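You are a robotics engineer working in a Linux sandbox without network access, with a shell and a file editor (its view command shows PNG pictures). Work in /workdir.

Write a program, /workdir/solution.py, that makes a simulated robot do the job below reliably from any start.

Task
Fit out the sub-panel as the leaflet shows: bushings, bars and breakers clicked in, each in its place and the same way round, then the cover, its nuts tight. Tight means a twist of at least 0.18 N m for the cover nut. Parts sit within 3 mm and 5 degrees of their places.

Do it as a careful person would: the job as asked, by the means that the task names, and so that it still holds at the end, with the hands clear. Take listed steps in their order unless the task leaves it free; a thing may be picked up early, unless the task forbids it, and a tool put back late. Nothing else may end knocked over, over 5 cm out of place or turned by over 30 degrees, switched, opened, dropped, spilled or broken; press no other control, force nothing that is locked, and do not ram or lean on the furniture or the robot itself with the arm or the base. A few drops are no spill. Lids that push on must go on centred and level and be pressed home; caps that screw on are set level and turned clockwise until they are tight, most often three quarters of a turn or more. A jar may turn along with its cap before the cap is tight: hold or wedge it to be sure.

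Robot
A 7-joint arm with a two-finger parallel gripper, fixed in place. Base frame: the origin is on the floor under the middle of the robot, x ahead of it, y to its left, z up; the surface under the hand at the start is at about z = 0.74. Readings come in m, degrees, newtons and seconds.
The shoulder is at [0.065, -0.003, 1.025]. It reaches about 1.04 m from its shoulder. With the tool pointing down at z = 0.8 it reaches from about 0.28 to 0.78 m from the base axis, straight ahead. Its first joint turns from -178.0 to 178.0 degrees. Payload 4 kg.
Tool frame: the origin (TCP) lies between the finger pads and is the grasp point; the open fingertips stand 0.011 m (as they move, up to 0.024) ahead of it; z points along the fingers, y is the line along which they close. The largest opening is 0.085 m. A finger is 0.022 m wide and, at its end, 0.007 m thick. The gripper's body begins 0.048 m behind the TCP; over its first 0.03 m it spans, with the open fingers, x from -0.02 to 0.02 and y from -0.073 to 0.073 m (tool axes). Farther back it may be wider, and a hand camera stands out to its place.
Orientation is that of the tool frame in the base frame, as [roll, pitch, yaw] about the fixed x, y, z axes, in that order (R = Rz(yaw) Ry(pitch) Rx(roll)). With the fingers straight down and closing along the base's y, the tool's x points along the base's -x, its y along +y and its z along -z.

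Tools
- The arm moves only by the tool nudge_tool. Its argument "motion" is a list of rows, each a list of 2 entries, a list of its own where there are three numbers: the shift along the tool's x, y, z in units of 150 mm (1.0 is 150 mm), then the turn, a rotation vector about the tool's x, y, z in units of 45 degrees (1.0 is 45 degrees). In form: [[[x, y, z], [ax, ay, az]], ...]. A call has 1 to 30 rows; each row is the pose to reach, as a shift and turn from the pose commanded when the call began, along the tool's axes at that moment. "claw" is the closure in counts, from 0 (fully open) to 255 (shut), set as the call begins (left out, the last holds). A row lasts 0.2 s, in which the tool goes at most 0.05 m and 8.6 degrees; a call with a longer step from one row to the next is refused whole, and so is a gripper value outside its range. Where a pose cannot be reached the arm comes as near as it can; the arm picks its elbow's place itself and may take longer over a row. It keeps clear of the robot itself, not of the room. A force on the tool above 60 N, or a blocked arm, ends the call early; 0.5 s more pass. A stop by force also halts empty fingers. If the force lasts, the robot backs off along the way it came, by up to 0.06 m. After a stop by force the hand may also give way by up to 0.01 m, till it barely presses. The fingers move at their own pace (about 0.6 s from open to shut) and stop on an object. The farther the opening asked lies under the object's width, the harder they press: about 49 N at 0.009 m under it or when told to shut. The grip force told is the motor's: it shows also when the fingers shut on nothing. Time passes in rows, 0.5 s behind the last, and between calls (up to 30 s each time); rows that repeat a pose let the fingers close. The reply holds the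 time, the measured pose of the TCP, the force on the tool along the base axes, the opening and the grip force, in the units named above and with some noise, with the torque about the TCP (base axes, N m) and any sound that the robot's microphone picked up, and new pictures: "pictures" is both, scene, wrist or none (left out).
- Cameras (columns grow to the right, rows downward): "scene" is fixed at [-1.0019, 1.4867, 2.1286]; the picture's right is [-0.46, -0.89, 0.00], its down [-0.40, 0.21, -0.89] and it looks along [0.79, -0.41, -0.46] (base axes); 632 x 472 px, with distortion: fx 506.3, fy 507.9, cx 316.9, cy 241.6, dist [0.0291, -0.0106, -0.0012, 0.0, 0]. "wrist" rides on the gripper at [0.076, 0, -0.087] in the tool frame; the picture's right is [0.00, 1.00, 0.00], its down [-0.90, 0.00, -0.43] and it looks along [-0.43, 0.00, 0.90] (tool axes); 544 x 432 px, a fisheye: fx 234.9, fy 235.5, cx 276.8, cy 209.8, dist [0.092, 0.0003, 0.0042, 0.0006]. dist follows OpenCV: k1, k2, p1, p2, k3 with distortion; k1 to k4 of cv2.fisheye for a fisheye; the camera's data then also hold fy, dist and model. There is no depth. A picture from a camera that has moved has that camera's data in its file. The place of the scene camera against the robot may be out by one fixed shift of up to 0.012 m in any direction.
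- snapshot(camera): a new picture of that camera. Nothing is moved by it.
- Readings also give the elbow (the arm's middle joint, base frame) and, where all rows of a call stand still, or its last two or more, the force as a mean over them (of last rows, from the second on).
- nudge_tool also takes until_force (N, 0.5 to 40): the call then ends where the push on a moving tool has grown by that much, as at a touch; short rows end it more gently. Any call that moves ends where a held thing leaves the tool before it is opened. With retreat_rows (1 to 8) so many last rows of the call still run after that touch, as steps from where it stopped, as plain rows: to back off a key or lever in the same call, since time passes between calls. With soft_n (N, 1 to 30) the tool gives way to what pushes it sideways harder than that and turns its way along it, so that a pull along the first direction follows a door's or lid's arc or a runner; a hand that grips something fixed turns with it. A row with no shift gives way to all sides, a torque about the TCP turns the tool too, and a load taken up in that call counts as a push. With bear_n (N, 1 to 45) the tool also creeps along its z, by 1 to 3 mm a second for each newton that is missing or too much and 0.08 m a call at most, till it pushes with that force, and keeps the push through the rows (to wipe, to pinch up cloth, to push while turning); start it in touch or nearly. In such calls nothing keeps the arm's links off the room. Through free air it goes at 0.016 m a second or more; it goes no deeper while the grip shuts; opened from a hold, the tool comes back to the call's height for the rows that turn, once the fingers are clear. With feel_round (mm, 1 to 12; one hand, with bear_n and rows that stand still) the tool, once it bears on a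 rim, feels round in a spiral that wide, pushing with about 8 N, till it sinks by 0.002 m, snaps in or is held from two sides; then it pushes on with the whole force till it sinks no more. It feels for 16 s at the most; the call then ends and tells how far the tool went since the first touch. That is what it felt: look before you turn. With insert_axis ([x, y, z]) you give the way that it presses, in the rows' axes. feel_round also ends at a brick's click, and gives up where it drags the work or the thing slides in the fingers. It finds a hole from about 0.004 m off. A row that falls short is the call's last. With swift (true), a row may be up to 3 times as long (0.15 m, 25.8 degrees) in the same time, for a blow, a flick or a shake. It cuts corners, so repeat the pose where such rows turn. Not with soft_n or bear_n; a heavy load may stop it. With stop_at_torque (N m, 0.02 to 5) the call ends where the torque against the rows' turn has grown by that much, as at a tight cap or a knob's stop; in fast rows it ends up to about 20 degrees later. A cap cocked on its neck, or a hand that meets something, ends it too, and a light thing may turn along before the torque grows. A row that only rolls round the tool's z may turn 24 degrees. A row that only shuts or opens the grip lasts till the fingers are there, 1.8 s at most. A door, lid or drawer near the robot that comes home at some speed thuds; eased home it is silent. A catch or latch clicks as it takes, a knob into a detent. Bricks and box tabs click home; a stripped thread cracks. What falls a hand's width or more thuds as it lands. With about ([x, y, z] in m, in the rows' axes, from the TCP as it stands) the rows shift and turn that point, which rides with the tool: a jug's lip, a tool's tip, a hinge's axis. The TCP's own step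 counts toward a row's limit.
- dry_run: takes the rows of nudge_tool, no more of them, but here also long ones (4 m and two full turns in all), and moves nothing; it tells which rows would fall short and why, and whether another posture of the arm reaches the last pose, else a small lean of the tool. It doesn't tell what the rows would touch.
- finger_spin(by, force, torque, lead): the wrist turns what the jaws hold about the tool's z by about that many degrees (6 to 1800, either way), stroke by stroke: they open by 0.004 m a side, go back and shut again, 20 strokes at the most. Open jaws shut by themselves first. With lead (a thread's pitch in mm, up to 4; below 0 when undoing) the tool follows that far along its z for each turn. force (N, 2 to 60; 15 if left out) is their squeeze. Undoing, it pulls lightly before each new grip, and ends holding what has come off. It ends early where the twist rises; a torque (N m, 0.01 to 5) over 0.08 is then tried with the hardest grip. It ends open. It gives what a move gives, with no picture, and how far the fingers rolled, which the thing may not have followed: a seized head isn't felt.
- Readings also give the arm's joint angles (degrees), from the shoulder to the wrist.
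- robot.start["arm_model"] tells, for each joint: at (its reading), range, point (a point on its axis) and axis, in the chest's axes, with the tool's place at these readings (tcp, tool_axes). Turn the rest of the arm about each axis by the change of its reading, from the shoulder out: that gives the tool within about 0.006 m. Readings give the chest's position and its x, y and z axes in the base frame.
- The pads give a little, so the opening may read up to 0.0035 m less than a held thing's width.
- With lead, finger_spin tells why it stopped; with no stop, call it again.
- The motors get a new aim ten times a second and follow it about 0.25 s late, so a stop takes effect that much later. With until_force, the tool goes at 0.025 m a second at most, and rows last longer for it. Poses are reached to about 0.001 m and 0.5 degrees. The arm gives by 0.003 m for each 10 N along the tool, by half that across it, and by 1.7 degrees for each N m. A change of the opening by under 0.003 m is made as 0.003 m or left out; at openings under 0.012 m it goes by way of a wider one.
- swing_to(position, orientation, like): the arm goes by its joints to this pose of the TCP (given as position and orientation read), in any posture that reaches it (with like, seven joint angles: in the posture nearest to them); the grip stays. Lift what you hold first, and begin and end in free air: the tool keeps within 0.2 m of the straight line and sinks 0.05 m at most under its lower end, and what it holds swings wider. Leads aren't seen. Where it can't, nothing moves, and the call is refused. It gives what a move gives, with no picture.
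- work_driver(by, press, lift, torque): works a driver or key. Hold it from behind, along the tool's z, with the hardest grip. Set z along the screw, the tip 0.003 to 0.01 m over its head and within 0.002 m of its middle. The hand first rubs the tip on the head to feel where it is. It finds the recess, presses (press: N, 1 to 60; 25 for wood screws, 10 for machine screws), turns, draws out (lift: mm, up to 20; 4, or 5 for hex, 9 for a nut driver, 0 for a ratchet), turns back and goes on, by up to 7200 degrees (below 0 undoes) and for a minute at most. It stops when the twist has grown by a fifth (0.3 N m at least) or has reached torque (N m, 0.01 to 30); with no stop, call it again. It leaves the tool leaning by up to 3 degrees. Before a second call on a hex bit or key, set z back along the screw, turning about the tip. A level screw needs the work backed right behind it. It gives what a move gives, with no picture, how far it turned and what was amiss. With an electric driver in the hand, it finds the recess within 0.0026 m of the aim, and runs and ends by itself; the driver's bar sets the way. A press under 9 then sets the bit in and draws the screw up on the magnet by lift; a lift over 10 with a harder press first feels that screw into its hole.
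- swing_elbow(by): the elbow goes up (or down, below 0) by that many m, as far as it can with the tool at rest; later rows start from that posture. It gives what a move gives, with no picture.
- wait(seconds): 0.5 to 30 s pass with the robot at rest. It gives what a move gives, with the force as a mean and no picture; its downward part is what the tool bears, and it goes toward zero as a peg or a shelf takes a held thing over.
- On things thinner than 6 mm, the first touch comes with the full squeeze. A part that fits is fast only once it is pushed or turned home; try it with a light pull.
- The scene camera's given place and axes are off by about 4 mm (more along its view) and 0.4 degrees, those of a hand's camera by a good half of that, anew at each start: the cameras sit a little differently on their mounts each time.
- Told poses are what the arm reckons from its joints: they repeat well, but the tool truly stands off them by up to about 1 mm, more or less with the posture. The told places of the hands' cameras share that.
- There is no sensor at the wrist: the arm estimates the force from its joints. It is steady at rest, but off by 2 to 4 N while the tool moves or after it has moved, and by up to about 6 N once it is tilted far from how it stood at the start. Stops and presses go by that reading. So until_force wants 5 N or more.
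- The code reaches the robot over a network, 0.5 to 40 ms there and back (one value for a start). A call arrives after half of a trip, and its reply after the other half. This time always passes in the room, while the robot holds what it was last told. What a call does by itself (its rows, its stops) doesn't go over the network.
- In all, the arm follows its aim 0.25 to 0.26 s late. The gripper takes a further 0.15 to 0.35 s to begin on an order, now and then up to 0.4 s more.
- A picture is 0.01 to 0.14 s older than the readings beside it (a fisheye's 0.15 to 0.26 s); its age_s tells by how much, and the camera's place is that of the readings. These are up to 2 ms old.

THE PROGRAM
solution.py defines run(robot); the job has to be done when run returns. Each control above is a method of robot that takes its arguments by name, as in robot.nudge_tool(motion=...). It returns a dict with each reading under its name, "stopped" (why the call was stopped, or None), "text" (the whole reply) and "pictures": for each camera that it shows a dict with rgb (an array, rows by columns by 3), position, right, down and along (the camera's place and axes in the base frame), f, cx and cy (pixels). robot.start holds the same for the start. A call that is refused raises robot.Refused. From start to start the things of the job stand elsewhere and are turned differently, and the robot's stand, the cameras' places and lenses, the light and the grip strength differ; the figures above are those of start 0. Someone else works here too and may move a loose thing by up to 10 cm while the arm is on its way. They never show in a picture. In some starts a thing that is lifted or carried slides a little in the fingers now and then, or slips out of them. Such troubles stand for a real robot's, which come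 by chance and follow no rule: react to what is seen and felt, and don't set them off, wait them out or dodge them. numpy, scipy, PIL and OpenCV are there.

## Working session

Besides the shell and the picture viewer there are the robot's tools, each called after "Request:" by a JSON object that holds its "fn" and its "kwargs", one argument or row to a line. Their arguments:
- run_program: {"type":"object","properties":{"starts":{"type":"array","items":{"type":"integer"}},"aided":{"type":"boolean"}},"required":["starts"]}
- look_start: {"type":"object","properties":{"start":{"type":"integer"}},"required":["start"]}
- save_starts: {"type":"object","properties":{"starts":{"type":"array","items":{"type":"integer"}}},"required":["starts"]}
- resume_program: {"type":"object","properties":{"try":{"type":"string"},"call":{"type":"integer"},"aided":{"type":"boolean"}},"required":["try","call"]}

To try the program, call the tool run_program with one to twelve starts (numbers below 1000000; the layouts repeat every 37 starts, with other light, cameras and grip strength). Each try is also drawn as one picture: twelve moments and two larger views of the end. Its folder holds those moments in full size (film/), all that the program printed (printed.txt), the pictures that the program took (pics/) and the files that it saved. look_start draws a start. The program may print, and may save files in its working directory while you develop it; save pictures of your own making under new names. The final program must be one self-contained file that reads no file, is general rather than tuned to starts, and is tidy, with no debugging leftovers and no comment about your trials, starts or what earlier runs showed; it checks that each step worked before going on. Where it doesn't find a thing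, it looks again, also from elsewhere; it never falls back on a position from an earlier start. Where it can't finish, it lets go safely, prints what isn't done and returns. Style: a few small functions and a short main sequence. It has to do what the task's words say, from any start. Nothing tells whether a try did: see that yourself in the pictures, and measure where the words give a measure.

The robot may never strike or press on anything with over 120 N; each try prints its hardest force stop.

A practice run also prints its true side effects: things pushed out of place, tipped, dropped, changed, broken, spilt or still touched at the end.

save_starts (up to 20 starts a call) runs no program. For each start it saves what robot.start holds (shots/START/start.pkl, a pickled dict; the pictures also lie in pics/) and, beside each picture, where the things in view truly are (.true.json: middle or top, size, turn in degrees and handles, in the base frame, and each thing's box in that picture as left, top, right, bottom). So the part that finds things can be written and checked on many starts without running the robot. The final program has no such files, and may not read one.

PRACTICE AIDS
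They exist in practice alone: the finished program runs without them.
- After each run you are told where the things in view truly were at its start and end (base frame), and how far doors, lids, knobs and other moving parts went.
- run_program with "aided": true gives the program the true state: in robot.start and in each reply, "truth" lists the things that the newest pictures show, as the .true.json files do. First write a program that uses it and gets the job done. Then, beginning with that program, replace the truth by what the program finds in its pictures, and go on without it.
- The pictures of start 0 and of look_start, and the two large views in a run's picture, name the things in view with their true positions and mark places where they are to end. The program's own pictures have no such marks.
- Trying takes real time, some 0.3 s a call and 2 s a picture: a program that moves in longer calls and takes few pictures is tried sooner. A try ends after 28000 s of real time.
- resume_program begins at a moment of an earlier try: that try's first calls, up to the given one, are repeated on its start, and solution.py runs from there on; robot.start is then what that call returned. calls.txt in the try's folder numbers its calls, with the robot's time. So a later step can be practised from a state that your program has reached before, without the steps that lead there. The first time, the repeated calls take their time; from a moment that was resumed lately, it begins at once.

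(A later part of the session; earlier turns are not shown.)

```bash
cd /workdir && cat src/c_vision.py src/d_search.py
```

```text
# ---------------------------------------------------------------- pictures

BENCH_COLOUR = np.array([1.17, 1.0, 0.74])
TO_OPPONENT = np.array([[1 / 3, 1, 0], [1 / 3, -1, 1], [1 / 3, 0, -1]])


def colour_features(colour):
    """Log brightness and two hues from brightness, red minus green and green minus blue."""
    level = colour[..., :1] + np.float32(0.07)
    return np.concatenate([np.log(level), colour[..., 1:] / level], -1)


def likeness(features, paint):
    """How well colours suit a paint, from 0 to 1."""
    off = (features - PAINT_MEAN[paint]) / PAINT_SPREAD[paint]
    return (1 + np.einsum("...k,...k", off, off) / 8) ** -3


class View:
    """A picture of the hand camera. All views share the correction of the camera's mount."""
    mount = np.eye(4)

    def __init__(self, picture, blind=()):
        self.rgb = np.ascontiguousarray(picture["rgb"], np.uint8)
        self.told = shift(*picture["position"])
        self.told[:3, :3] = Rotation.from_matrix(np.transpose([picture[k] for k in ("right", "down", "along")])).as_matrix()
        self.focal = np.array([picture["f"], picture["fy"]])
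        self.centre = np.array([picture["cx"], picture["cy"]])
        angles = np.linspace(0, 1.6, 801)
        self.lens = angles, angles * np.polyval([*picture["dist"][::-1], 1], angles ** 2)
        self.clear = np.zeros(self.rgb.shape[:2], np.uint8)
        cv2.circle(self.clear, self.centre.astype(int), int(1.11 * picture["f"]), 1, -1)
        self.clear[[0, -1]] = self.clear[:, [0, -1]] = 0
        for points in blind:
            cv2.fillConvexPoly(self.clear, cv2.convexHull(self.project(points).astype(np.int32)), 0)
        self.clear = cv2.erode(self.clear, np.ones((5, 5)))
        self.balance = self.balance_on_bench()

    @property
    def pose(self):
        return self.told @ View.mount

    @property
    def eye(self):
        return self.pose[:3, 3]

    def balance_on_bench(self):
        """The matrix that takes the picture's colours to those of a bench in standard light."""
        colours = self.rgb[::4, ::4][self.clear[::4, ::4] > 0].astype(float)
        level, red, yellow = colour_features(colours @ TO_OPPONENT / 140).T
        tan = (abs(level) < 0.6) & (abs(red - 0.18) < 0.1) & (abs(yellow - 0.28) < 0.1)
        bench = np.median(colours[tan], 0) if tan.sum() > 100 else 140 * BENCH_COLOUR
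        return ((BENCH_COLOUR / bench)[:, None] * TO_OPPONENT).astype(np.float32)

    def project(self, points):
        pose = self.pose
        local = (points - pose[:3, 3]) @ pose[:3, :3]
        aside = np.hypot(local[..., 0], local[..., 1]) + 1e-9
        bent = np.interp(np.arctan2(aside, local[..., 2]), *self.lens)
        return local[..., :2] * (bent / aside)[..., None] * self.focal + self.centre

    def rays(self, pixels):
        flat = (pixels - self.centre) / self.focal
        angle = np.interp(norm(flat), *self.lens[::-1])[..., None]
        return np.concatenate([unit(flat) * np.sin(angle), np.cos(angle)], -1) @ self.pose[:3, :3].T

    def shows(self, pixels):
        column, row = np.moveaxis(np.clip(pixels + 0.5, 0, np.array(self.clear.shape[::-1]) - 1).astype(int), -1, 0)
        return self.clear[row, column] > 0

    def colours(self, pixels):
        """Brightness, red minus green and green minus blue at a table of pixels."""
        return cv2.remap(self.rgb, pixels.astype(np.float32), None, cv2.INTER_CUBIC) @ self.balance


class Thing:
    """A shape at a pose."""

    def __init__(self, kind, pose, shape=None):
        self.kind, self.shape, self.pose, self.flat = kind, shape or SHAPES[kind], pose, False

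    @property
    def centre(self):
        return carry(self.pose, self.shape.centre[None])[0]

    def cast(self, eye, rays):
        back = inverse(self.pose)
        return self.shape.cast(carry(back, eye[None]), rays @ back[:3, :3].T)


def backdrop(things, eye, rays):
    """Distance and paint of what the rays meet among the things, or else on the bench."""
    depth, paint = np.full(len(rays), np.inf), np.full(len(rays), PAINT["bench"])
    for thing in things:
        toward = thing.centre - eye
        near = np.flatnonzero(toward @ toward - np.maximum(rays @ toward, 0) ** 2 < thing.shape.radius ** 2)
        if len(near):
            distance, solid, _ = thing.cast(eye, rays[near])
            nearer = distance < depth[near]
            depth[near[nearer]], paint[near[nearer]] = distance[nearer], thing.shape.paint[solid[nearer]]
    return depth, paint


# ---------------------------------------------------------------- fitting a shape to edges

def visible_edges(thing, view, others):
    """Edge points that the view should show: their places, pixels, normals, and the paints on their two sides."""
    eye = view.eye
    edges = thing.shape.edges(carry(inverse(thing.pose), eye[None])[0])
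    points = carry(thing.pose, edges[:, 0])
    pixels = view.project(points)
    along = view.project(points + 0.001 * edges[:, 1] @ thing.pose[:3, :3].T) - pixels
    keep = view.shows(pixels) & (norm(along) * norm(points - eye) > 0.0003 * view.focal[0])
    points, pixels, normals = points[keep], pixels[keep], unit(along[keep])[:, ::-1] * (1, -1)
    rays = view.rays(np.concatenate([pixels + side * normals for side in (-1.2, -0.1, 0.1, 1.2)]))
    depth, solid, face = (a.reshape(4, -1) for a in thing.cast(eye, rays))
    other_depth, other_paint = (a.reshape(4, -1) for a in backdrop(others, eye, rays))
    paint = np.where((solid >= 0) & (depth < other_depth + 0.003), thing.shape.paint[solid], other_paint)
    distance = norm(points - eye)
    keep = (depth[1:3].max(0) > distance - 0.001) & (other_depth[1:3].min(0) > distance - 0.003)
    keep &= (paint[1] != paint[2]) | (face[1] != face[2]) | (depth[1:3].max(0) > distance + 0.002)
    return points[keep], pixels[keep], normals[keep], paint[[0, 3]][:, keep]


def edge_clues(thing, view, others, reach):
    """For each visible edge point: its place, how its pixel moves with it, and where the picture has such edges."""
    points, pixels, normals, paints = visible_edges(thing, view, others)
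    if len(points) < 5:
        return None
    offsets = np.arange(-reach - 2, reach + 2.1, 0.5)
    across = pixels[:, None] + offsets[:, None] * normals[:, None]
    along = normals[:, None, ::-1] * (0.7, -0.7)
    colours = (view.colours(across + along) + view.colours(across - along)) / 2
    features = colour_features(colours)
    change = norm((colours[:, 4:-2] - colours[:, 2:-4]) * (1, 0.8, 0.8))
    left, centre, right = change[:, :-2], change[:, 1:-1], change[:, 2:]
    peak = (centre >= left) & (centre > right) & view.shows(across[:, 4:-4])
    places = offsets[4:-4] + 0.25 * (right - left) / np.maximum(2 * centre - left - right, 1e-6)
    contrast = centre / (colours[:, 4:-4, 0] + 0.25)
    suits = (0.1 + likeness(features[:, :-8], paints[0, :, None])) * (0.1 + likeness(features[:, 8:], paints[1, :, None]))
    strength = peak * suits * contrast ** 2 / (contrast ** 2 + 0.1 ** 2)
    best = np.argsort(-strength, 1)[:, :3]
    slopes = np.einsum("knj,nj->nk", view.project(points + 1e-4 * np.eye(3)[:, None]) - pixels, normals) / 1e-4
    return points, slopes, np.take_along_axis(places * peak, best, 1), np.take_along_axis(strength, best, 1)


def twist_rates(points, slopes, pose):
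    """How pixels move as their points follow a shift and turn along the axes of a pose."""
    return np.hstack([slopes @ pose[:3, :3], np.radians(np.cross(points - pose[:3, 3], slopes)) @ pose[:3, :3]])


def twist(step):
    return shift(*step[:3]) @ turn(step[3:])


def settle(rates, places, strengths, blurs, slack):
    """The step that brings most edge points onto edges, as the tolerance shrinks, and each point's match."""
    step = np.zeros(rates.shape[1])
    for blur in blurs:
        weights = strengths * np.exp(-0.5 * ((places - (rates @ step)[:, None]) / blur) ** 2)
        total = weights.sum(1) + 0.08
        match = weights.sum(1) / total
        step = np.linalg.solve(rates.T @ (rates * match[:, None]) / (8 * blur ** 2) + np.diag(slack ** -2),
                               rates.T @ ((weights * places).sum(1) / total) / (8 * blur ** 2))
    return step, match


def fit(thing, views, others=(), reaches=(8, 4, 2), slack=(0.01, 0.01, 0.01, 10, 10, 10), axes=np.eye(4)):
    """Move the thing until its edges lie on those of the pictures; gives the share of edges that do."""
    share = 0.0
    for reach in reaches:
        clues = [c for c in (edge_clues(thing, view, others, reach) for view in views) if c]
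        if not clues:
            break
        points, slopes, places, strengths = map(np.concatenate, zip(*clues))
        pivot = shift(*(thing.centre - axes[:3, 3])) @ axes
        step, match = settle(twist_rates(points, slopes, pivot), places, strengths,
                             np.geomspace(reach / 2, max(reach / 6, 0.5), 15), np.array(slack))
        thing.pose, share = pivot @ twist(step) @ inverse(pivot) @ thing.pose, match.mean()
    return share


def calibrate(can, views):
    """Fit the can and the camera's mount together."""
    slack = np.array([0.01, 0.01, 1e-6, 1e-3, 1e-3, 5, 0.003, 0.003, 0.003, 0.4, 0.4, 0.4])
    for reach in (8, 4, 2, 2):
        clues = [(view, *edge_clues(can, view, [], reach)) for view in views]
        rates = [np.hstack([twist_rates(points, slopes, can.pose), -twist_rates(points, slopes, view.pose)])
                 for view, points, slopes, _, _ in clues]
        places, strengths = (np.concatenate(column) for column in list(zip(*clues))[3:])
        step, match = settle(np.vstack(rates), places, strengths, np.geomspace(reach / 2, max(reach / 6, 0.5), 15), slack)
        can.pose, View.mount = can.pose @ twist(step[:6]), View.mount @ twist(step[6:])
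    return match.mean()

# ---------------------------------------------------------------- finding things by their colours

FURNITURE = ["leaflet", "parts board", "cover board"]
SLIDING = (0.01, 0.01, 1e-6, 1e-3, 1e-3, 5)


def akin(kind, other):
    return kind == other or (kind in TWINS and other in TWINS)


def resting(kind, rotation):
    """The pose in which a shape so turned rests on the origin, with its middle above it."""
    shape = SHAPES[kind]
    x, y, _ = carry(rotation, shape.centre[None])[0]
    return shift(-x, -y, -carry(rotation, shape.skin(0.01))[:, 2].min()) @ rotation


@functools.cache
def ways_to_rest(kind):
    lying = {"breaker": [turn(Y, 90), turn(Y, -90)], "bar": [turn(X, 90)], "bushing": [turn(Y, 97)]}
    if kind == "leaflet":
        return [shift(y=-0.074) @ turn(X, 60)]
    return [resting(kind, rotation) for rotation in [np.eye(4)] + lying.get(kind.split()[-1], [])]


def from_above(thing, step):
    """Points of the thing's upper surface, and their paints."""
    corners = carry(thing.pose, thing.shape.corners)
    points = lattice(*[np.arange(a + step / 2, b, step) for a, b in zip(corners.min(0)[:2], corners.max(0))], [2.0])
    back = inverse(thing.pose)
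    depth, solid, _ = thing.shape.cast(carry(back, points), np.tile(-back[:3, 2], (len(points), 1)))
    return points[solid >= 0] - depth[solid >= 0, None] * Z, thing.shape.paint[solid[solid >= 0]]


class Survey:
    """What some views show around a spot that the known things do not explain."""

    def __init__(self, views, things, middle, reach, cell):
        self.views, self.cell, self.known = views, cell, []
        steps = np.arange(-reach, reach, cell)
        self.floor = lattice(middle[0] + steps, middle[1] + steps, [BENCH_Z + 0.003]).reshape(len(steps), -1, 3)
        for view in views:
            height, width = view.clear.shape
            pixels = lattice(np.arange(0, height, 2.0), np.arange(0, width, 2.0))[:, ::-1]
            features = colour_features(cv2.pyrDown(view.rgb) @ view.balance)
            depth, paint = (a.reshape(features.shape[:2]) for a in backdrop(things, view.eye, view.rays(pixels)))
            depth = np.minimum(depth, 9) * view.clear[::2, ::2]
            self.known.append((features, depth.astype(np.float32), likeness(features, paint)))
        self.sights, self.gains, self.layer = map(functools.cache, (self.sights, self.gains, self.layer))

    def sights(self, level):
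        """For each view: where it shows the cells at that height, and whether it does."""
        points, sights = self.floor + level * self.cell * Z, []
        for view, (_, depth, _) in zip(self.views, self.known):
            pixels = (view.project(points) / 2).astype(np.float32)
            sights.append((pixels, cv2.remap(depth, pixels, None, cv2.INTER_NEAREST) > norm(points - view.eye) - 0.008))
        return sights

    def gains(self, paint):
        return [likeness(features, paint) - explained for features, _, explained in self.known]

    def layer(self, paint, level):
        """How much the views speak for that paint in each cell at that height."""
        total, count = 0, 0.5
        for gain, (pixels, seen) in zip(self.gains(paint), self.sights(level)):
            total, count = total + seen * cv2.remap(gain, pixels, None, cv2.INTER_LINEAR), count + seen
        return (total / count).astype(np.float32)

    def scores(self, kind, rest):
        """Turns of a shape that rests so, and how well it suits each cell at each turn."""
        points, paints = from_above(Thing(kind, rest), self.cell / 3)
        groups, group = np.unique(np.c_[paints, np.round(points[:, 2] / self.cell)], axis=0, return_inverse=True)
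        half = int(norm(points[:, :2]).max() / self.cell) + 3
        yaws = [0] if kind in ROUND and lean(rest) < 1 else spread(0, 360, np.degrees(1.5 / half))[1:]
        scores = np.zeros((len(yaws), *self.floor.shape[:2]), np.float32)
        for score, yaw in zip(scores, yaws):
            kernels = np.zeros((len(groups), 2 * half + 1, 2 * half + 1), np.float32)
            np.add.at(kernels, (group, *np.round(carry(turn(Z, yaw), points)[:, :2].T / self.cell + half).astype(int)), 1)
            rings = ndimage.maximum_filter(kernels > 0, (1, 5, 5)) & ~kernels.any(0)
            for (paint, level), kernel in zip(groups.astype(int), kernels / len(points) - 0.8 * rings / rings.sum()):
                score += cv2.filter2D(self.layer(paint, level), -1, kernel, borderType=cv2.BORDER_CONSTANT)
            if kind in FURNITURE:
                score *= unit(self.floor[..., :2]) @ heading(yaw + 90)[:2] > 0.4
        return yaws, scores

    def guesses(self, kind, rest, count):
        """A shape that rests so at its likeliest places, there in its likeliest turns."""
        yaws, scores = self.scores(kind, rest)
        best, found = scores.max(0) * (norm(self.floor[..., :2]) < (1.2 if kind == "leaflet" else 1.05)), []
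        peaks = (scores == ndimage.maximum_filter(scores, (len(yaws) // 4 | 1, 5, 5), mode="wrap"))
        for _ in range(count):
            cell = np.unravel_index(best.argmax(), best.shape)
            near = norm(self.floor - self.floor[cell]) < 0.5 * SHAPES[kind].radius
            for k, i, j in np.argwhere(peaks & near & (scores > max(0.75 * best[cell], 0.06 if kind in FURNITURE else 0.3)))[:8]:
                found.append(Thing(kind, shift(*self.floor[i, j]) @ turn(Z, yaws[k]) @ rest))
            best[near] = peaks[:, near] = 0
        return found


def evidence(thing, views, others):
    """How much better the colours are explained with the thing than without it, as a share of its own size."""
    total = size = 1e-9
    for view in views:
        corners = view.project(carry(thing.pose, thing.shape.corners))
        step = max(1, norm(np.ptp(corners, axis=0)) / 90)
        pixels = lattice(*[np.arange(a - 2, b + 3, step) for a, b in zip(corners.min(0), corners.max(0))])
        pixels = pixels[view.shows(pixels)]
        rays = view.rays(pixels)
        depth, solid, _ = thing.cast(view.eye, rays)
        hit = np.flatnonzero(solid >= 0)
        if len(hit):
            other_depth, other_paint = backdrop(others, view.eye, rays[hit])
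            features, paint = colour_features(view.colours(pixels[None, hit])[0]), thing.shape.paint[solid[hit]]
            area = (depth[hit] * step / view.focal[0]) ** 2 * (depth[hit] < other_depth + 0.003)
            total += area * np.where(paint >= PAINT["yellow"], 3, 1) @ (likeness(features, paint) - likeness(features, other_paint))
            size += area.sum()
    return total, size


def overlap(thing, other):
    """The share of a thing's surface that lies deep inside another."""
    if norm(thing.centre - other.centre) > thing.shape.radius + other.shape.radius:
        return 0.0
    points = carry(inverse(other.pose) @ thing.pose, thing.shape.skin(thing.shape.radius / 8))
    return np.mean(other.shape.distance(points) < -0.003)


def off_rest(thing):
    """By how many degrees a thing is tilted from the nearest way to rest."""
    up = thing.pose[2, :3]
    if thing.kind in ROUND:
        return min(abs(lean(thing.pose) - lean(rest)) for rest in ways_to_rest(thing.kind))
    return min(np.degrees(np.arccos(min(abs(up) @ abs(rest[2, :3]), 1))) for rest in ways_to_rest(thing.kind))


def merit(thing, views, others):
    """How much speaks for a thing, after it is fitted once more; zero if too little does."""
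    share = fit(thing, views, others, reaches=(3, 2), **freedom(thing))
    gain, size = evidence(thing, views, others)
    gain = size if thing.kind in FURNITURE else gain
    sound = share > 0.2 and gain > 0.15 * size and off_rest(thing) < (40 if thing.kind in ROUND else 25)
    return gain * share ** 2 if sound and all(overlap(thing, other) < 0.1 for other in others) else 0


def freedom(thing):
    """The can and the boards can only slide on the bench."""
    return {"slack": SLIDING} if thing.kind == "can" or "board" in thing.kind else {}


def lay_flat(thing, views, others):
    """Take a thing to rest squarely on the bench or on a board, unless the pictures speak against that."""
    share = fit(thing, views, others, reaches=(2,))
    up = np.round(thing.pose[2, :3] / abs(thing.pose[2, :3]).max() * 0.6)
    if thing.kind in ROUND and lean(thing.pose) > 45:
        up = unit(thing.pose[2, :3] * (1, 1, 0)) * np.sin(np.radians(97)) + Z * np.cos(np.radians(97))
    tilt = np.cross(thing.pose[:3, :3] @ unit(up), Z)
    flat = Thing(thing.kind, shift(*thing.centre) @ turn(unit(tilt), np.degrees(np.arcsin(norm(tilt)))) @ shift(*-thing.centre) @ thing.pose)
    lowest = carry(flat.pose, flat.shape.skin(0.01))[:, 2].min()
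    flat.pose[2, 3] += min(BENCH_Z + np.array([0, 0.006, 0.018 * (thing.kind == "cover")]) - lowest, key=abs)
    allowance = 0.8 if norm(tilt) < 0.06 and thing.kind != "cover" else 0.93
    if fit(flat, views, others, reaches=(3, 2), slack=(0.01, 0.01, 0.0002, 1e-3, 1e-3, 5)) > allowance * share:
        thing.pose, thing.flat = flat.pose, True


def identify(thing, views, others):
    """Among the kinds and ways round that have the same outline, take the one that the colours speak for."""
    flips = {"breaker": turn(Z, 180), "cover": turn(Z, 180), "bar": shift(z=0.0196) @ turn(X, 180)}
    if thing.kind.split()[-1] in flips and not ("bar" in thing.kind and lean(thing.pose) < 45):
        choices = [Thing(kind, pose) for kind in (TWINS if thing.kind in TWINS else [thing.kind])
                   for pose in (thing.pose, thing.pose @ flips[thing.kind.split()[-1]])]
        best = max(choices, key=lambda choice: evidence(choice, views, others)[0])
        thing.kind, thing.shape, thing.pose = best.kind, best.shape, best.pose


def discover(kinds, views, things, middle, reach, hints=()):
    """Such things of the listed kinds as the views show around a spot, besides the known ones."""
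    kinds, found = list(kinds), []
    survey = Survey(views, things, middle, reach, np.clip(min(SHAPES[k].radius for k in kinds) / 15, 0.005, 0.015))
    guesses = [guess for kind in dict.fromkeys(kinds) for rest in ways_to_rest(kind)
               for guess in survey.guesses(kind, rest, len(kinds) + 3)]
    guesses += [Thing(hint.kind, hint.pose.copy()) for hint in hints]
    for guess in guesses:
        if freedom(guess):
            guess.pose[2, 3] = BENCH_Z
        fit(guess, views, things, reaches=(8, 5), **freedom(guess))
    merits = {guess: merit(guess, views, things) for guess in guesses}
    while any(merits.values()):
        best = max(merits, key=merits.get)
        found.append(best)
        kinds.remove(next(kind for kind in kinds if akin(kind, best.kind)))
        merits = {guess: merit(guess, views, things + found) if norm(guess.centre - best.centre) < 2.5 * best.shape.radius else old
                  for guess, old in merits.items() if old and guess is not best and any(akin(kind, guess.kind) for kind in kinds)}
    for thing in found:
        identify(thing, views, [other for other in things + found if other is not thing])
    return found
```

```bash
cd /workdir && cat src/e_arm.py src/f_plan.py
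```

```text
# ---------------------------------------------------------------- arm and hand

UPPER_ARM, FOREARM, HAND = 0.4208, 0.3143, 0.3095
FULL_REACH = 0.722
OPEN = 0.085
DOWN = turn(Y, 180)
CAMERA = shift(0.076, 0, -0.087) @ turn(Y, -25.5) @ turn(Z, 90)


def wrist_of(tools):
    return tools[..., :3, 3] - HAND * tools[..., :3, 2] - SHOULDER


def joints_for(tools):
    """Joint angles for many tool poses, with the elbow up."""
    wrist = wrist_of(tools)
    span = norm(wrist)
    elbow = np.arccos(np.clip((span ** 2 - UPPER_ARM ** 2 - FOREARM ** 2) / (2 * UPPER_ARM * FOREARM), -1, 1))
    swing = np.arctan2(wrist[:, 1], wrist[:, 0])
    lift = np.arccos(wrist[:, 2] / span) - np.arctan2(FOREARM * np.sin(elbow), UPPER_ARM + FOREARM * np.cos(elbow))
    hand = Rotation.from_euler("ZY", np.c_[swing, lift + elbow]).inv().as_matrix() @ tools[:, :3, :3] * (-1, -1, 1)
    return np.degrees(np.c_[swing, lift, 0 * lift, elbow, -np.arctan2(hand[:, 1, 2], hand[:, 0, 2]),
                            np.arccos(np.clip(hand[:, 2, 2], -1, 1)), -np.arctan2(hand[:, 2, 1], -hand[:, 2, 0])])


def tool_for(joints):
    swing, lift, _, elbow, roll, bend, spin = joints
    return (shift(*SHOULDER) @ turn(Z, swing) @ turn(Y, lift) @ shift(z=UPPER_ARM) @ turn(Y, elbow) @ shift(z=FOREARM)
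            @ turn(Z, -roll) @ turn(Y, bend) @ shift(z=HAND) @ turn(Z, 180 - spin))


def reachable(tools):
    swing, _, _, elbow, roll, bend, spin = joints_for(tools).T
    return ((norm(wrist_of(tools)) < FULL_REACH) & (abs(swing) < 150) & (elbow < 138) & (abs(roll) < 110)
            & (bend > 14) & (bend < 112) & (abs(spin) < 152))


def tip_depth(opening):
    """How far the fingertips stand ahead of the tool's origin."""
    return np.sqrt(0.0575 ** 2 - (opening / 2 - 0.0057) ** 2) - 0.0332


def hand_blocks(opening):
    """The corners of convex blocks that enclose pads, fingers, palm, camera and wrist, in the tool frame."""
    half, tip = opening / 2, tip_depth(opening)
    rings = [(0.011, half, half + 0.0075, tip), (0.011, half, half + 0.009, tip - 0.018),
             (0.0135, half, half + 0.016, tip - 0.0375), (0.0195, half, half + 0.031, tip - 0.045),
             (0.0195, 0.005, 0.062 + half * 0.3, -0.068), (0.0195, 0.005, 0.062 + half * 0.3, -0.095)]
    rings = [lattice((-x, x), (inner, outer), [z]) for x, inner, outer, z in rings]
    blocks = [np.vstack(pair) * (1, side, 1) for pair in itertools.pairwise(rings) for side in (-1, 1)]
    return blocks + [lattice((-0.032, 0.032), (-0.042, 0.042), (-0.063, -0.14)),
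                     lattice((0.03, 0.095), (-0.025, 0.025), (-0.08, -0.13)),
                     lattice((-0.045, 0.045), (-0.045, 0.045), (-0.125, -0.36))]


def between(start, end, step=0.045, angle=8.0):
    """Poses on the straight way from one pose to another, without the first."""
    distance, degrees = gap(start, end)
    shares = spread(0, 1, 1 / max(distance / step, degrees / angle, 1))[1:]
    rotation = rotation_of(inverse(start) @ end)
    return [shift(*(s * (end - start)[:3, 3])) @ start @ turn(rotation, s) for s in shares]


def by_joints(start, end):
    """Poses on the way that the joints take from one pose to another, without the first."""
    first, last = joints_for(np.array([start, end]))
    for count in itertools.count(1):
        poses = [tool_for(first + (last - first) * k / count) for k in range(count + 1)]
        if all(d < 0.04 and a < 7.5 for d, a in itertools.starmap(gap, itertools.pairwise(poses))):
            return poses[1:]


def within_reach(tool):
    """The pose, drawn toward the robot as far as it has to be."""
    wrist = wrist_of(tool)
    excess = norm(wrist[:2]) - np.sqrt(FULL_REACH ** 2 - wrist[2] ** 2)
    return shift(*(-max(excess, 0) * unit(wrist[:2]))) @ tool


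class Arm:
    """The robot with its last reading, what it has heard, and an estimate of the pose that it was last told to take."""

    def __init__(self, robot):
        self.robot, self.reading, self.sounds = robot, robot.start, ""
        self.aim, self.trust = self.pose, 0
        self.calls = 0  #dbg

    @property
    def pose(self):
        pose = shift(*self.reading["position"])
        pose[:3, :3] = Rotation.from_euler("xyz", self.reading["orientation"], degrees=True).as_matrix()
        return pose

    @property
    def opening(self):
        return self.reading["width"]

    @property
    def force(self):
        return np.array(self.reading.get("mean force", self.reading["force"]))

    def call(self, control, **arguments):
        try:
            self.reading = control(**arguments)
        except self.robot.Refused as refusal:
            raise Trouble(f"a call was refused ({refusal})") from None
        self.sounds += str(self.reading.get("heard", ""))
        self.calls += 1  #dbg
        if self.reading.get("heard") or self.reading["stopped"]: note("    !", self.calls, self.reading.get("heard", ""), (self.reading["stopped"] or "")[:70], self.reading["force"])  #dbg

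    def send(self, poses, free=True, **options):
        """One call. Each move in free air ends with a small random miss, so many of them tell the aim better than one."""
        steps = inverse(self.aim) @ np.array(poses)
        rows = np.stack([steps[:, :3, 3] / 0.15, rotation_of(steps) / 45], 1)
        self.call(self.robot.nudge_tool, motion=rows.tolist(), **options)
        miss = inverse(poses[-1]) @ self.pose
        if self.reading["stopped"] or "bear_n" in options or (free and norm(miss[:3, 3]) > 0.0025):
            self.aim, self.trust = self.pose, 0
        elif abs(rows).max() > 1e-6:
            self.trust = min(self.trust + free, 5)
            self.aim = poses[-1] @ twist(np.r_[miss[:3, 3], rotation_of(miss)] * free / max(self.trust, 1))

    def stay(self, rows=1, **options):
        self.send([self.aim] * rows, free=False, **options)

    def follow(self, poses, step=0.045, **options):
        """Go through poses in free air."""
        poses = [pose for pair in itertools.pairwise([self.aim] + poses) for pose in between(*pair, step)]
        for first in range(0, len(poses), 28):
            stretch = poses[first:first + 28]
            self.send(between(self.aim, stretch[0]) + stretch[1:], **options)
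            distance, degrees = gap(self.pose, stretch[-1])
            if self.reading["stopped"] or distance > 0.006 or degrees > 3:
                note("    short", round(distance, 4), round(degrees, 1), self.reading["joint angles"], joints_for(stretch[-1][None]).round())  #dbg
                raise Trouble(f"the arm fell short ({self.reading['stopped']})")

    def sink(self, goal):
        """Come down from above the goal, stopping at a touch; gives the height that is left."""
        for _ in range(3):
            height = max(self.aim[2, 3] - goal[2, 3], 0.001)
            way = [within_reach(shift(z=z) @ goal) for z in spread(0, height, max(0.005, height / 25))[-2::-1]]
            self.send(between(self.aim, way[0]) + way[1:], until_force=9)
            left = self.pose[2, 3] - goal[2, 3]
            if not self.reading["stopped"] or left < 0.002 or left > height - 0.002:
                break
        return left

    def align(self, pose, points):
        """Nudge the hand until these points of its frame stand right above where that pose puts them."""
        for tries in range(14):
            if norm(carry(self.pose - pose, points)[:, :2]).max() < 0.00025 + 0.00004 * tries:
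                break
            self.follow([shift(z=0.0005 * (tries % 2)) @ pose])

    def bear(self, newtons, rows, **options):
        """Push straight down with that force."""
        self.stay(rows, bear_n=newtons, insert_axis=(-self.aim[2, :3]).tolist(), **options)

    def swing(self, pose):
        """Go to a pose with the elbow up."""
        self.call(self.robot.swing_to, position=pose[:3, 3].tolist(), like=joints_for(pose[None])[0].tolist(),
                  orientation=Rotation.from_matrix(pose[:3, :3]).as_euler("xyz", degrees=True).tolist())
        self.aim, self.trust = self.pose, 1

    def straighten(self):
        """Bring the elbow back up if it has strayed."""
        def strayed():
            return abs(self.reading["joint angles"] - joints_for(self.pose[None])[0]).max() > 20
        if strayed():
            before = self.reading["joint angles"]  #dbg
            self.call(self.robot.swing_elbow, by=0.3)
            note("    elbow", before, self.reading["joint angles"], joints_for(self.pose[None])[0], off(self.pose, self.aim))  #dbg
            self.aim, self.trust = self.pose, 1
        if strayed():
            self.follow([within_reach(shift(z=0.06) @ self.aim)])
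            self.swing(self.aim)

    def grip(self, opening):
        self.stay(claw=int(np.clip(255 * (1 - opening / OPEN), 0, 255)))

# ---------------------------------------------------------------- room for the hand

def disc(radius):
    return cv2.getStructuringElement(cv2.MORPH_ELLIPSE, (2 * radius + 1,) * 2)


@functools.cache
def hand_points(width, play):
    """Points on the hand as it stands open around that width, and the margin that each one needs."""
    opening, points, margins = min(width + play, OPEN), [], []
    for index, (block, largest) in enumerate(zip(hand_blocks(opening), hand_blocks(OPEN))):
        margin = 0 if index < 4 else 1 if index < 10 else 2
        sizes = norm(largest[[4, 2, 1]] - largest[0])
        shares = lattice(*[spread(0, 1, (0.0075, 0.02, 0.032)[margin] / size) for size in sizes])
        shares = shares[(shares % 1 == 0).any(1), None]
        points.append(np.where(lattice(*[(False, True)] * 3), shares, 1 - shares).prod(-1) @ block)
        margins += [margin] * len(shares)
    return np.concatenate(points) + (tip_depth(width) - tip_depth(opening)) * Z, np.array(margins)


def footprints(things):
    """Points that are sure to be over the bench."""
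    return np.vstack([carry(thing.pose, thing.shape.corners) if "board" in thing.kind else thing.centre for thing in things])


class Terrain:
    """A height map of the things on the bench, also grown by ever wider margins."""
    CELL, CORNER, SIZE = 0.002, np.array([-0.5, -0.9], np.float32), (900, 1100)
    MARGINS = ((1, 0.001), (2, 0.002), (4, 0.004), (7, 0.01), (11, 0.018))

    def __init__(self, things, bench):
        self.heights, self.bench = np.full(self.SIZE, BENCH_Z, np.float32), bench
        for thing in things:
            points = from_above(thing, 0.7 * self.CELL)[0]
            np.maximum.at(self.heights.ravel(), self.cells(points), points[:, 2])
        self.grown = np.array([cv2.dilate(self.heights, disc(cells)) + up for cells, up in self.MARGINS])

    def cells(self, points):
        return np.ravel_multi_index([((points[..., k] - self.CORNER[k]) / self.CELL).astype(int) for k in (0, 1)], self.SIZE, "clip")

    def room(self, tools, points, margins):
        """For each tool pose: by how many margins its points stay clear beyond those that they need, from -1 to 2."""
        points = carry(tools.astype(np.float32), points.astype(np.float32))
        cells = self.cells(points) + margins * self.heights.size
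        return sum((points[..., 2] > self.grown[more:].take(cells)).all(-1) for more in range(3)) - 1

    def free_spots(self, radius, near, count=6):
        """Level places well inside the bench's edge, with room for a thing of that radius and, if possible, the hand."""
        outline = cv2.convexHull(((self.bench[:, :2] - self.CORNER) / self.CELL).astype(np.int32)[:, ::-1])
        level = (cv2.morphologyEx(self.heights, cv2.MORPH_GRADIENT, disc(1)) < 1e-4) & (self.heights < BENCH_Z + 0.008)
        inside, room = (cv2.distanceTransform(np.uint8(area), cv2.DIST_L2, 5) * self.CELL
                        for area in (cv2.fillConvexPoly(np.zeros(self.SIZE), outline, 1), level))
        places = lattice(*map(np.arange, self.SIZE)).reshape(*self.SIZE, 2) * self.CELL + self.CORNER
        off_middle = abs(norm(places - SHOULDER[:2]) - 0.54)
        score = 1 + np.minimum(room, 0.085) - 0.1 * off_middle - 0.03 * norm(places - near[:2])
        score *= (room > radius + 0.004) & (inside > radius) & (off_middle < 0.18)
        spots = []
        while len(spots) < count and score.any():
            cell = np.unravel_index(score.argmax(), score.shape)
            spots.append(shift(*places[cell], self.heights[cell]))
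            score[norm(places - places[cell]) < 0.09] = 0
        return spots


def lean_into_reach(tools):
    """The tool poses, leaned about their origins so that the wrist has room to rise a little, and by how much."""
    toward = SHOULDER - 0.03 * Z - tools[:, :3, 3]
    span, back = norm(toward), -tools[:, :3, 2]
    allowed = np.arccos(np.clip((span ** 2 + HAND ** 2 - (FULL_REACH - 0.004) ** 2) / (2 * span * HAND), -1, 1))
    angles = np.maximum(np.arccos(np.clip((unit(toward) * back).sum(1), -1, 1)) - allowed, 0)
    leaned = tools.copy()
    leaned[:, :3, :3] = Rotation.from_rotvec(unit(np.cross(back, toward)) * angles[:, None]).as_matrix() @ tools[:, :3, :3]
    return leaned, np.degrees(angles)


# ---------------------------------------------------------------- grasps

PLAY, TIGHT_PLAY = 0.0095, 0.0045
# Where each sort of thing can be taken: a block in millimetres, the axis along which the fingers close, and a cost.
HOLDS = {
    "breaker": [((12.1, 21, (53.5, 70)), 1, 0), ((12.1, 37.5, (10, 53.5)), 1, 1),
                ((12.1, 21, (10, 70)), 0, 0.3), ((9.6, 21, (0, 70)), 2, 1.5),
                ((12.1, (-37.5, -25), (10, 53.5)), 2, 1.5), ((12.1, (25, 37.5), (10, 55)), 2, 2)],
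    "bar": [((37.5, 6, (0, 19.6)), 1, 0), ((37.5, 6, (0, 19.6)), 0, 0.5), ((33, 6, (0, 21.2)), 2, 1)],
    "bushing": [((4, 11.7, (13, 34.3)), 1, 0), ((7, 7, (1, 34.3)), 2, 2)],
    "nut": [((4, 13, (5, 15)), 1, 0)],
    "cover": [((20, around(y, 4.8), (2, 22)), 1, 0) for y in (-45, 45)],
}


class Grasps:
    """The ways to hold a kind of thing: tool poses in its frame, widths, how poor each hold is and if it is central."""

    def __init__(self, kind):
        self.kind, found = kind, []
        for extents, axis, cost in HOLDS[kind.split()[-1]]:
            block = np.array(box("pale", *extents)[2]) / 1000
            if kind == "double breaker":
                block[0] += (-0.0125, 0.0125)
            found += self.on_block(block.mean(1), np.ptp(block, axis=1) / 2, axis, cost)
        self.tools, self.widths, self.flaws, self.central = map(np.array, zip(*found))

    def on_block(self, middle, half, axis, cost):
        shape, width = SHAPES[self.kind], round(2 * half[axis], 4)
        tip, hand = tip_depth(width), hand_points(width, 0.002)[0]
        pad = lattice(np.arange(-0.0105, 0.011, 0.001), [0], tip - np.arange(0.0005, 0.035, 0.001))
        facing = np.eye(4)
        facing[:3, :3] = np.roll(np.eye(3), axis - 1, 0)
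        for pitch in range(0, 360, 15):
            straight = shift(*middle) @ facing @ turn(Y, pitch)
            across, _, along = half @ abs(straight[:3, :3])
            depths = np.geomspace(0.004, min(0.028, 2 * along + 0.002), 7 if pitch % 45 else 13)
            for aside, depth in lattice(across * np.array([0, -0.22, 0.22, -0.5, 0.5, -0.85, 0.85]), depths):
                tool = straight @ shift(aside, 0, depth - along - tip)
                touch = carry(tool, pad)
                touch = touch[(abs(touch - middle) <= half).all(1)]
                contact = len(touch) * 1e-6 / min(2.8 * np.delete(half, axis).prod(), 2.5e-4)
                if contact > 0.3:
                    lever = norm(np.delete(touch.mean(0) - shape.centre, axis))
                    flaw = cost + 5 * max(1 - contact, 0) ** 2 + (lever / 0.04) ** 2 + abs(aside) / 0.03
                    central = axis < 2 and abs(touch.mean(0)[1 - axis]) < 0.003
                    for held in (tool, tool @ turn(Z, 180)):
                        if shape.distance(carry(held, hand)).min() > 0.0008:
                            yield held, width, flaw, central

    def variants(self, pose):
        """The poses that look the same as this one."""
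        if self.kind in ROUND:
            pose = pose @ turn(Z, np.degrees(np.arctan2(pose[2, 1], pose[2, 0])))
        step = 20 if self.kind in ROUND else 180 if "bar" in self.kind else 360
        return np.array([pose @ turn(Z, yaw) for yaw in range(0, 360, step)])

    def costs(self, pose, terrain, tilt_scale=40, leeway=1e-6, play=PLAY):
        """What each grasp costs with the thing at that pose (inf where it cannot be made), and the tool's pose."""
        costs, best = np.full(len(self.tools), np.inf), np.zeros_like(self.tools)
        for variant, width in itertools.product(self.variants(pose), set(self.widths)):
            _, closing, pointing = (variant[2, :3] @ self.tools[:, :3, :3]).T
            at = np.flatnonzero((self.widths == width) & (pointing < -0.55) & (abs(closing) < 0.22))
            points, margins = hand_points(width, play)
            at = at[terrain.room(variant @ self.tools[at], points[::12], margins[::12]) >= 0]
            if len(at):
                tools, leans = lean_into_reach(variant @ self.tools[at])
                able = reachable(tools) & (leans < leeway)
                at, tools, leans = at[able], tools[able], leans[able]
                cost = np.array([np.inf, 2.5, 0.7, 0])[terrain.room(tools, points, margins) + 1]
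                cost += ((180 - lean(tools)) / tilt_scale) ** 2 + (leans / 3) ** 2
                better = cost < costs[at]
                costs[at[better]], best[at[better]] = cost[better], tools[better]
        return costs, best


grasps_for = functools.cache(Grasps)


# ---------------------------------------------------------------- from where a thing lies to where it belongs

REGRASP = 5


def stages(thing, terrain):
    """Poses in which the thing can be set down: upright, or as it lies now."""
    rests = ways_to_rest(thing.kind)
    rests = [rests[0]] + [min(rests, key=lambda rest: -rest[2, :3] @ thing.pose[2, :3])] * int(lean(thing.pose) > 45)
    poses = []
    for rest in rests:
        radius = norm(carry(rest, thing.shape.skin(0.01))[:, :2]).max()
        yaws = [0] if thing.kind in ROUND and lean(rest) < 1 else range(0, 360, 30)
        poses += [spot @ turn(Z, yaw) @ rest for spot in terrain.free_spots(radius, thing.centre) for yaw in yaws]
    return poses


class Move:
    """The first move of the cheapest way to a goal or, with no goal, to any free spot."""

    def __init__(self, thing, goal, terrain):
        grasps = grasps_for(thing.kind)
        (wide, starts), (tight, tight_starts) = (grasps.costs(thing.pose, terrain, leeway=14, play=p) for p in (PLAY, TIGHT_PLAY))
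        here = np.where(np.isfinite(wide), wide, tight + 3)
        direct, ends = grasps.costs(thing.pose if goal is None else goal, terrain, tilt_scale=14)
        direct = np.where(grasps.central & (goal is not None), direct, np.inf) + grasps.flaws
        straight, staged = direct + (0 if thing.flat or thing.kind == "cover" else 30), np.full(len(here), np.inf)
        if np.isfinite(here).any() and (here + straight).min() >= REGRASP + direct.min() and (stops := stages(thing, terrain)):
            there, places = map(np.array, zip(*[grasps.costs(pose, terrain) for pose in stops]))
            for _ in range(2):
                onward = REGRASP + (there + np.minimum(direct, staged)).min(1, keepdims=True)
                via = there + grasps.flaws + (0 if goal is None else onward)
                staged = via.min(0)
            ends[staged < straight] = places[via.argmin(0), np.arange(len(here))][staged < straight]
        total = here + np.minimum(straight, staged)
        best = total.argmin()
        self.cost, self.last = total[best], straight[best] <= staged[best]
        self.grasp, self.width, self.put = grasps.tools[best], grasps.widths[best], ends[best]
        self.take, self.play = (starts[best], PLAY) if np.isfinite(wide[best]) else (tight_starts[best], TIGHT_PLAY)
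```

```bash
cd /workdir && cat src/g_world.py src/z_job.py
```

```text
# ---------------------------------------------------------------- moving about and looking

SAFE_Z = BENCH_Z + 0.105
HOVER = shift(z=0.03)
BREAKERS = ["double breaker"] + 2 * list(TWINS)
SMALL_PARTS = ["ground bar", "neutral bar"] + 3 * ["bushing"]
NUTS = 4 * ["nut"]


def aimed(eye, target, roll):
    """The tool pose that puts the camera at the eye, with the target a little above the middle of its picture."""
    along, camera = unit(target - eye), shift(*eye)
    right = unit(np.cross(heading(roll), along))
    camera[:3, :3] = np.transpose([right, np.cross(along, right), along])
    return camera @ turn(X, -12) @ inverse(CAMERA)


def on_bench(pose):
    return shift(*pose[:2, 3], BENCH_Z) @ turn(Z, np.degrees(np.arctan2(pose[1, 0], pose[0, 0])))


class Workplace:
    """The arm, and what is known of the things on the bench."""

    def __init__(self, robot):
        self.arm, self.things, self.bench = Arm(robot), [], None
        self.can, self.fitted = None, {}
        self.held, self.grasp, self.width, self.origin = None, None, 0, None
        self.last_seen = {}
        View.mount = np.eye(4)

    def others(self, *left_out):
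        return [thing for thing in self.things if thing not in left_out and thing is not self.held]

    def loose(self):
        return [thing for thing in self.others(self.can, *self.fitted) if thing.kind not in FURNITURE]

    def missing(self, kinds):
        return list((Counter(kinds) - Counter(thing.kind for thing in self.things)).elements())

    def terrain(self, *left_out):
        return Terrain(self.others(*left_out), self.bench)

    def place_can(self, pose):
        self.can.pose = pose
        for thing, seat in self.fitted.items():
            thing.pose = pose @ seat

    def panel(self):
        """The can with all that is fitted in it, as one thing."""
        solids = [solid for thing, seat in self.fitted.items() for solid in thing.shape.shifted(seat[:3, 3])]
        return Thing("can", on_bench(self.can.pose), Shape(*self.can.shape.solids, *solids))

    def in_can(self, thing):
        return (abs(carry(inverse(self.can.pose), thing.centre[None])[0, :2]) < (0.125, 0.11)).all()

    # ---- moving

    def outline(self):
        """Points on the hand and on what it holds, in the tool frame, and the margins that they need."""
        points, margins = hand_points(0, OPEN)
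        if self.held:
            load = carry(inverse(self.grasp), self.held.shape.skin(self.held.shape.radius / 8))
            points, margins = np.vstack([points, load]), np.r_[margins, np.ones(len(load), int)]
        return points, margins

    def raised(self, tool):
        """The pose, lifted till the hand and its load are above all but the leaflet."""
        return within_reach(shift(z=max(SAFE_Z - carry(tool, self.outline()[0])[:, 2].min(), 0)) @ tool)

    def rise(self):
        start = self.arm.aim
        height = self.raised(start)[2, 3] - start[2, 3]
        if height > 0.002:
            self.arm.follow([within_reach(shift(z=z) @ start) for z in spread(0, height, 0.015)[1:]])

    def travel(self, goal):
        """Go up, and across to stand above the goal; nearer to the robot if something is in the way."""
        self.rise()
        self.arm.straighten()
        terrain, ends = self.terrain(), [self.raised(self.arm.aim), self.raised(goal)]
        for back in (0, 0.04, 0.08, 0.15):
            inner = [shift(*(-back * unit(wrist_of(end)[:2]))) @ end for end in ends]
            way = [self.raised(pose) for pose in by_joints(*inner)]
            if terrain.room(np.array(way), *self.outline()).min() >= 0:
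                return self.arm.follow(inner[:1] + way + ends[1:] if back else way)
        raise Trouble("there is no free way")

    def sink(self, goal, slack=0.0025):
        if self.arm.sink(goal) > slack:
            raise Trouble("the hand met something on its way down")

    # ---- looking

    def look(self):
        """Take a picture; gives a view of the surroundings and one that also shows what the hand holds."""
        self.arm.stay(pictures="wrist")
        picture, tool = self.arm.reading["pictures"]["wrist"], self.arm.pose
        hand = [carry(tool, block) for block in hand_blocks(self.arm.opening)[:-2]]
        solids = zip(self.held.shape.low, self.held.shape.high) if self.held else []
        load = [carry(tool @ inverse(self.grasp), 1.0 * lattice(*zip(low, high))) for low, high in solids]
        return View(picture, hand + load), View(picture, hand)

    def look_at(self, target, count, distance, subject=None):
        """Views of a spot from several sides."""
        sides = [Z] + [turn(heading(side), tilt)[:3, 2] for tilt in (20, 35, 50) for side in range(0, 360, 30)]
        spots, costs = target + lattice(*[(-0.01, 0.01)] * 2, [0.005]), []
        for side in sides:
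            offsets = spots - target - distance * side
            hidden = backdrop(self.others(subject), target + distance * side, unit(offsets))[0] < norm(offsets) - 0.015
            costs += [3 * hidden.mean() + 2 * (1 - side[2])] * 8
        tools = np.array([self.raised(aimed(target + distance * side, target, roll)) for side in sides for roll in range(0, 360, 45)])
        able = reachable(tools) & (lean(tools) > 125) & (self.terrain().room(tools, *self.outline()) > 0)
        sights = unit((tools @ CAMERA)[:, :3, 3] - target)
        costs = np.where(able, costs, np.inf) + 10 * norm((tools @ CAMERA)[:, :3, 3] - target - distance * np.repeat(sides, 8, 0))
        views = []
        while len(views) < count and able.any():
            best = (costs + abs(joints_for(tools) - joints_for(self.arm.aim[None])).max(1) / 150).argmin()
            self.travel(tools[best])
            views.append(self.look()[0])
            costs += 2.5 * np.maximum(1 - norm(sights - sights[best]) / 0.8, 0)
            costs += 0.5 * np.maximum(tools[:, :3, 0] @ tools[best, :3, 0], 0)
        return views

    def add(self, kinds, views, middle, reach, hints=()):
        """Look for such things in the views, and keep those that are found."""
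        found = discover(kinds, views, self.others(), middle, reach, hints) if kinds and views else []
        self.things += found
        for thing in found:
            if not freedom(thing) and thing.kind != "leaflet":
                lay_flat(thing, views, self.others(thing))
            note("  found", thing.kind, thing.centre * 1000, "lean", lean(thing.pose), thing.flat, "share", fit(Thing(thing.kind, thing.pose), views, self.others(thing), (2,)), "gain", np.divide(*evidence(thing, views, self.others(thing))))  #dbg
        return found

    def survey(self):
        """Find the can, set the camera right on it, and find all the rest."""
        arm, middle, views = self.arm, np.array([0.4, 0.25, BENCH_Z]), []
        arm.follow([shift(z=max(1.12 - arm.pose[2, 3], 0)) @ arm.pose])
        for side in (85, 50, 15, -20, -45):
            arm.swing(aimed(SHOULDER + 0.54 * heading(side) + 0.195 * Z, SHOULDER + 0.66 * heading(side) - 0.285 * Z, side + 180))
            views.append(self.look()[0])
        if not self.add(["can"], views, middle, 0.75):
            raise Trouble("the can was not found")
        self.can = self.things[0]
        self.add(["leaflet"], views, middle, 0.75)
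        share = calibrate(self.can, self.look_at(self.can.centre, 6, 0.22, self.can))
        note("mount", off(View.mount, np.eye(4)), share, self.can.pose[:3, 3] * 1000)  #dbg
        self.add(["cover"], views, middle, 0.75)
        parts = np.median([thing.centre for thing in discover(BREAKERS, views, self.things, middle, 0.75)], 0)
        close = self.look_at(parts, 7, 0.29)
        for kinds in (BREAKERS, SMALL_PARTS):
            self.add(kinds, close, parts, 0.33)
        self.add(["parts board"], views + close, parts, 0.33)
        cover = self.find("cover").centre
        close = self.look_at(cover - 0.08 * unit(cover - SHOULDER), 3, 0.3)
        self.add(["cover board"], views + close, cover, 0.4)
        self.add(NUTS, close, cover, 0.35)
        self.bench = footprints(self.things)

    def find_can(self):
        """Look for the can around the place where it was."""
        views, others, panel = self.look_at(self.can.centre, 4, 0.3, self.can), self.others(self.can, *self.fitted), self.panel()
        guesses = [panel] + Survey(views, others, panel.centre, 0.35, 0.01).guesses("can", np.eye(4), 2)
        guesses = [Thing("can", on_bench(guess.pose) @ turn(Z, flip), panel.shape) for guess in guesses for flip in (0, 180)]
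        shares = {guess: fit(guess, views, others, (8, 5, 3, 2), SLIDING) for guess in guesses if gap(guess.pose, panel.pose)[1] < 90}
        note("  find can", list(shares.values()))  #dbg
        if max(shares.values()) > 0.3:
            self.place_can(max(shares, key=shares.get).pose)

    def find(self, kind):
        """The handiest loose thing of that kind. Any that are not accounted for are first looked for all over the bench."""
        group = next((kinds for kinds in (BREAKERS, SMALL_PARTS, NUTS) if kind in kinds), [kind])
        areas = [self.last_seen.get(kind)] + [thing.centre for thing in self.things if thing.kind in ("parts board", "can", "cover board")]
        for middle in areas:
            if middle is not None and kind in self.missing(group):
                note("  search", kind, middle * 1000)  #dbg
                self.add(self.missing(group), self.look_at(middle, 5, 0.27), middle, 0.33)
        known = [thing for thing in self.loose() if thing.kind == kind]
        if not known:
            raise Trouble(f"no {kind} was found")
        return known[0] if len(known) == 1 else min(known, key=lambda thing: (
            not self.in_can(thing), 5 * (lean(thing.pose) > 45) + grasps_for(kind).costs(thing.pose, self.terrain(thing), leeway=14)[0].min()))

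    def inspect(self, thing):
        """Look closely at a thing and its neighbours; gives the thing as it is found now, or None."""
        middle = self.last_seen[thing.kind] = thing.centre
        views = self.look_at(middle, 2, max(0.2, 1.5 * thing.shape.radius), thing)
        gone = [thing]
        for other in self.loose():
            if other is not thing and norm(other.centre - middle) < 0.17:
                gain, size = evidence(other, views, self.others(other))
                if gain < 0.05 * size and size > other.shape.radius ** 2:
                    note("  gone", other.kind, gain / size)  #dbg
                    gone.append(other)
        self.things = [other for other in self.things if other not in gone]
        found = self.add([other.kind for other in gone], views, middle, 0.12 + thing.shape.radius + 0.1 * (len(gone) > 1), [thing])
        found = [other for other in found if other.kind == thing.kind]
        if found: note("  inspected", off(found[0].pose, thing.pose))  #dbg
        return min(found, key=lambda other: norm(other.centre - middle), default=None)


# ---------------------------------------------------------------- the job

# The leaflet's steps: what goes where, in millimetres in the can's frame, and how it is fixed.
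STEPS = (
    [("bushing", (x, SOCKET_Y, 12), click_in) for x in SOCKET_X]
    + [("ground bar", (HOLDER_X, HOLDER_Y, 30), click_in), ("neutral bar", (-HOLDER_X, HOLDER_Y, 30), click_in)]
    + [("double breaker", (SLOT_X[:2].mean(), 0, 12), click_in)]
    + [(f"{kind} breaker", (x, 0, 12), click_in)
       for kind, x in zip(("lighting", "arc fault", "outlet", "lighting", "outlet", "arc fault"), SLOT_X[2:])]
    + [("cover", (0, 0, 70), lay_on)]
    + [("nut", (x, y, 72), screw_on) for x, y in STUDS])


def clear_around(work, thing):
    """Move the nearest neighbour of a thing that cannot be taken out of the way."""
    for other in sorted(work.loose(), key=lambda other: norm(other.centre - thing.centre)):
        if other is not thing and other.kind != "cover" and norm(other.centre - thing.centre) < 0.12:
            other = work.inspect(other)
            if other and np.isfinite((move := Move(other, None, work.terrain(other))).cost):
                note(" park", other.kind, move.cost)  #dbg
                take(work, other, move)
                return put_down(work, move.put @ inverse(move.grasp))
    raise Trouble(f"the {thing.kind} cannot be taken")


def advance(work, kind, seat, fix):
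    """Bring a part one move nearer to its seat; true once it is fixed there."""
    thing = work.inspect(work.find(kind))
    if not thing:
        return False
    goal = on_bench(work.can.pose)
    move = Move(thing, goal @ seat, work.terrain(thing))
    note(" move", kind, "call", work.arm.calls, "t", work.arm.reading["t"], "cost", move.cost, move.last, "w", move.width * 1000, "tilt", 180 - lean(move.take), 180 - lean(move.put), move.play * 1000, move.put[:3, 3] * 1000)  #dbg
    if not np.isfinite(move.cost):
        clear_around(work, thing)
        return False
    take(work, thing, move)
    if move.last:
        fix(work, inverse(goal) @ move.put @ inverse(move.grasp))
    else:
        put_down(work, move.put @ inverse(move.grasp))
    return move.last


def recover(work, trouble):
    """After a mishap: stop pushing, set down what the hand still holds, and lift the hand clear."""
    arm = work.arm
    arm.stay(4)
    if arm.force[2] > 8:
        ease(arm)
    if work.held and arm.opening < work.width - 0.005:
        work.things.remove(work.held)
        work.last_seen[work.held.kind], work.held = np.r_[arm.pose[:2, 3], BENCH_Z], None
    if not work.held:
        arm.grip(max(arm.opening + 0.008, 0.02))
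    work.rise()
    if isinstance(trouble, CanMoved):
        work.find_can()
    if work.held:
        set_aside(work)
        recover(work, trouble)


def do_step(work, kind, place, fix):
    trouble = None
    for _ in range(14):
        try:
            if trouble:
                recover(work, trouble)
                trouble = None
            if advance(work, kind, shift(*np.divide(place, 1000)), fix):
                return
        except Trouble as error:
            note(f"TROUBLE {kind}: {error}")  #dbg
            trouble = error
    raise Trouble(f"the {kind} could not be fitted")


def run(robot):
    work, left = Workplace(robot), list(STEPS)
    try:
        if "RESUME" in globals(): left = resume(work)  #dbg
        else:  #dbg
            work.survey()
        while left:
            keep(work, len(STEPS) - len(left))  #dbg
            do_step(work, *left[0])
            left.pop(0)
        note("DONE call", work.arm.calls, "t", work.arm.reading["t"])  #dbg
    except Trouble as trouble:
        print(f"Stopped: {trouble}. Not done: {', '.join(kind for kind, _, _ in left)}.")
def keep(work, step):  #dbg
    import pickle  #dbg
    note("STEP", step, "call", work.arm.calls, "t", work.arm.reading["t"])  #dbg
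    pickle.dump((View.mount, [(t.kind, t.pose, work.fitted.get(t)) for t in work.things], work.bench, work.arm.calls), open(f"state{step}.pkl", "wb"))  #dbg
def resume(work):  #dbg
    import pickle  #dbg
    View.mount, things, work.bench, work.arm.calls = pickle.load(open(RESUME[0], "rb"))  #dbg
    work.things = [Thing(k, p) for k, p, _ in things]  #dbg
    work.can = work.things[0]  #dbg
    work.fitted = {t: s for t, (_, _, s) in zip(work.things, things) if s is not None}  #dbg
    return STEPS[RESUME[1]:]  #dbg
```

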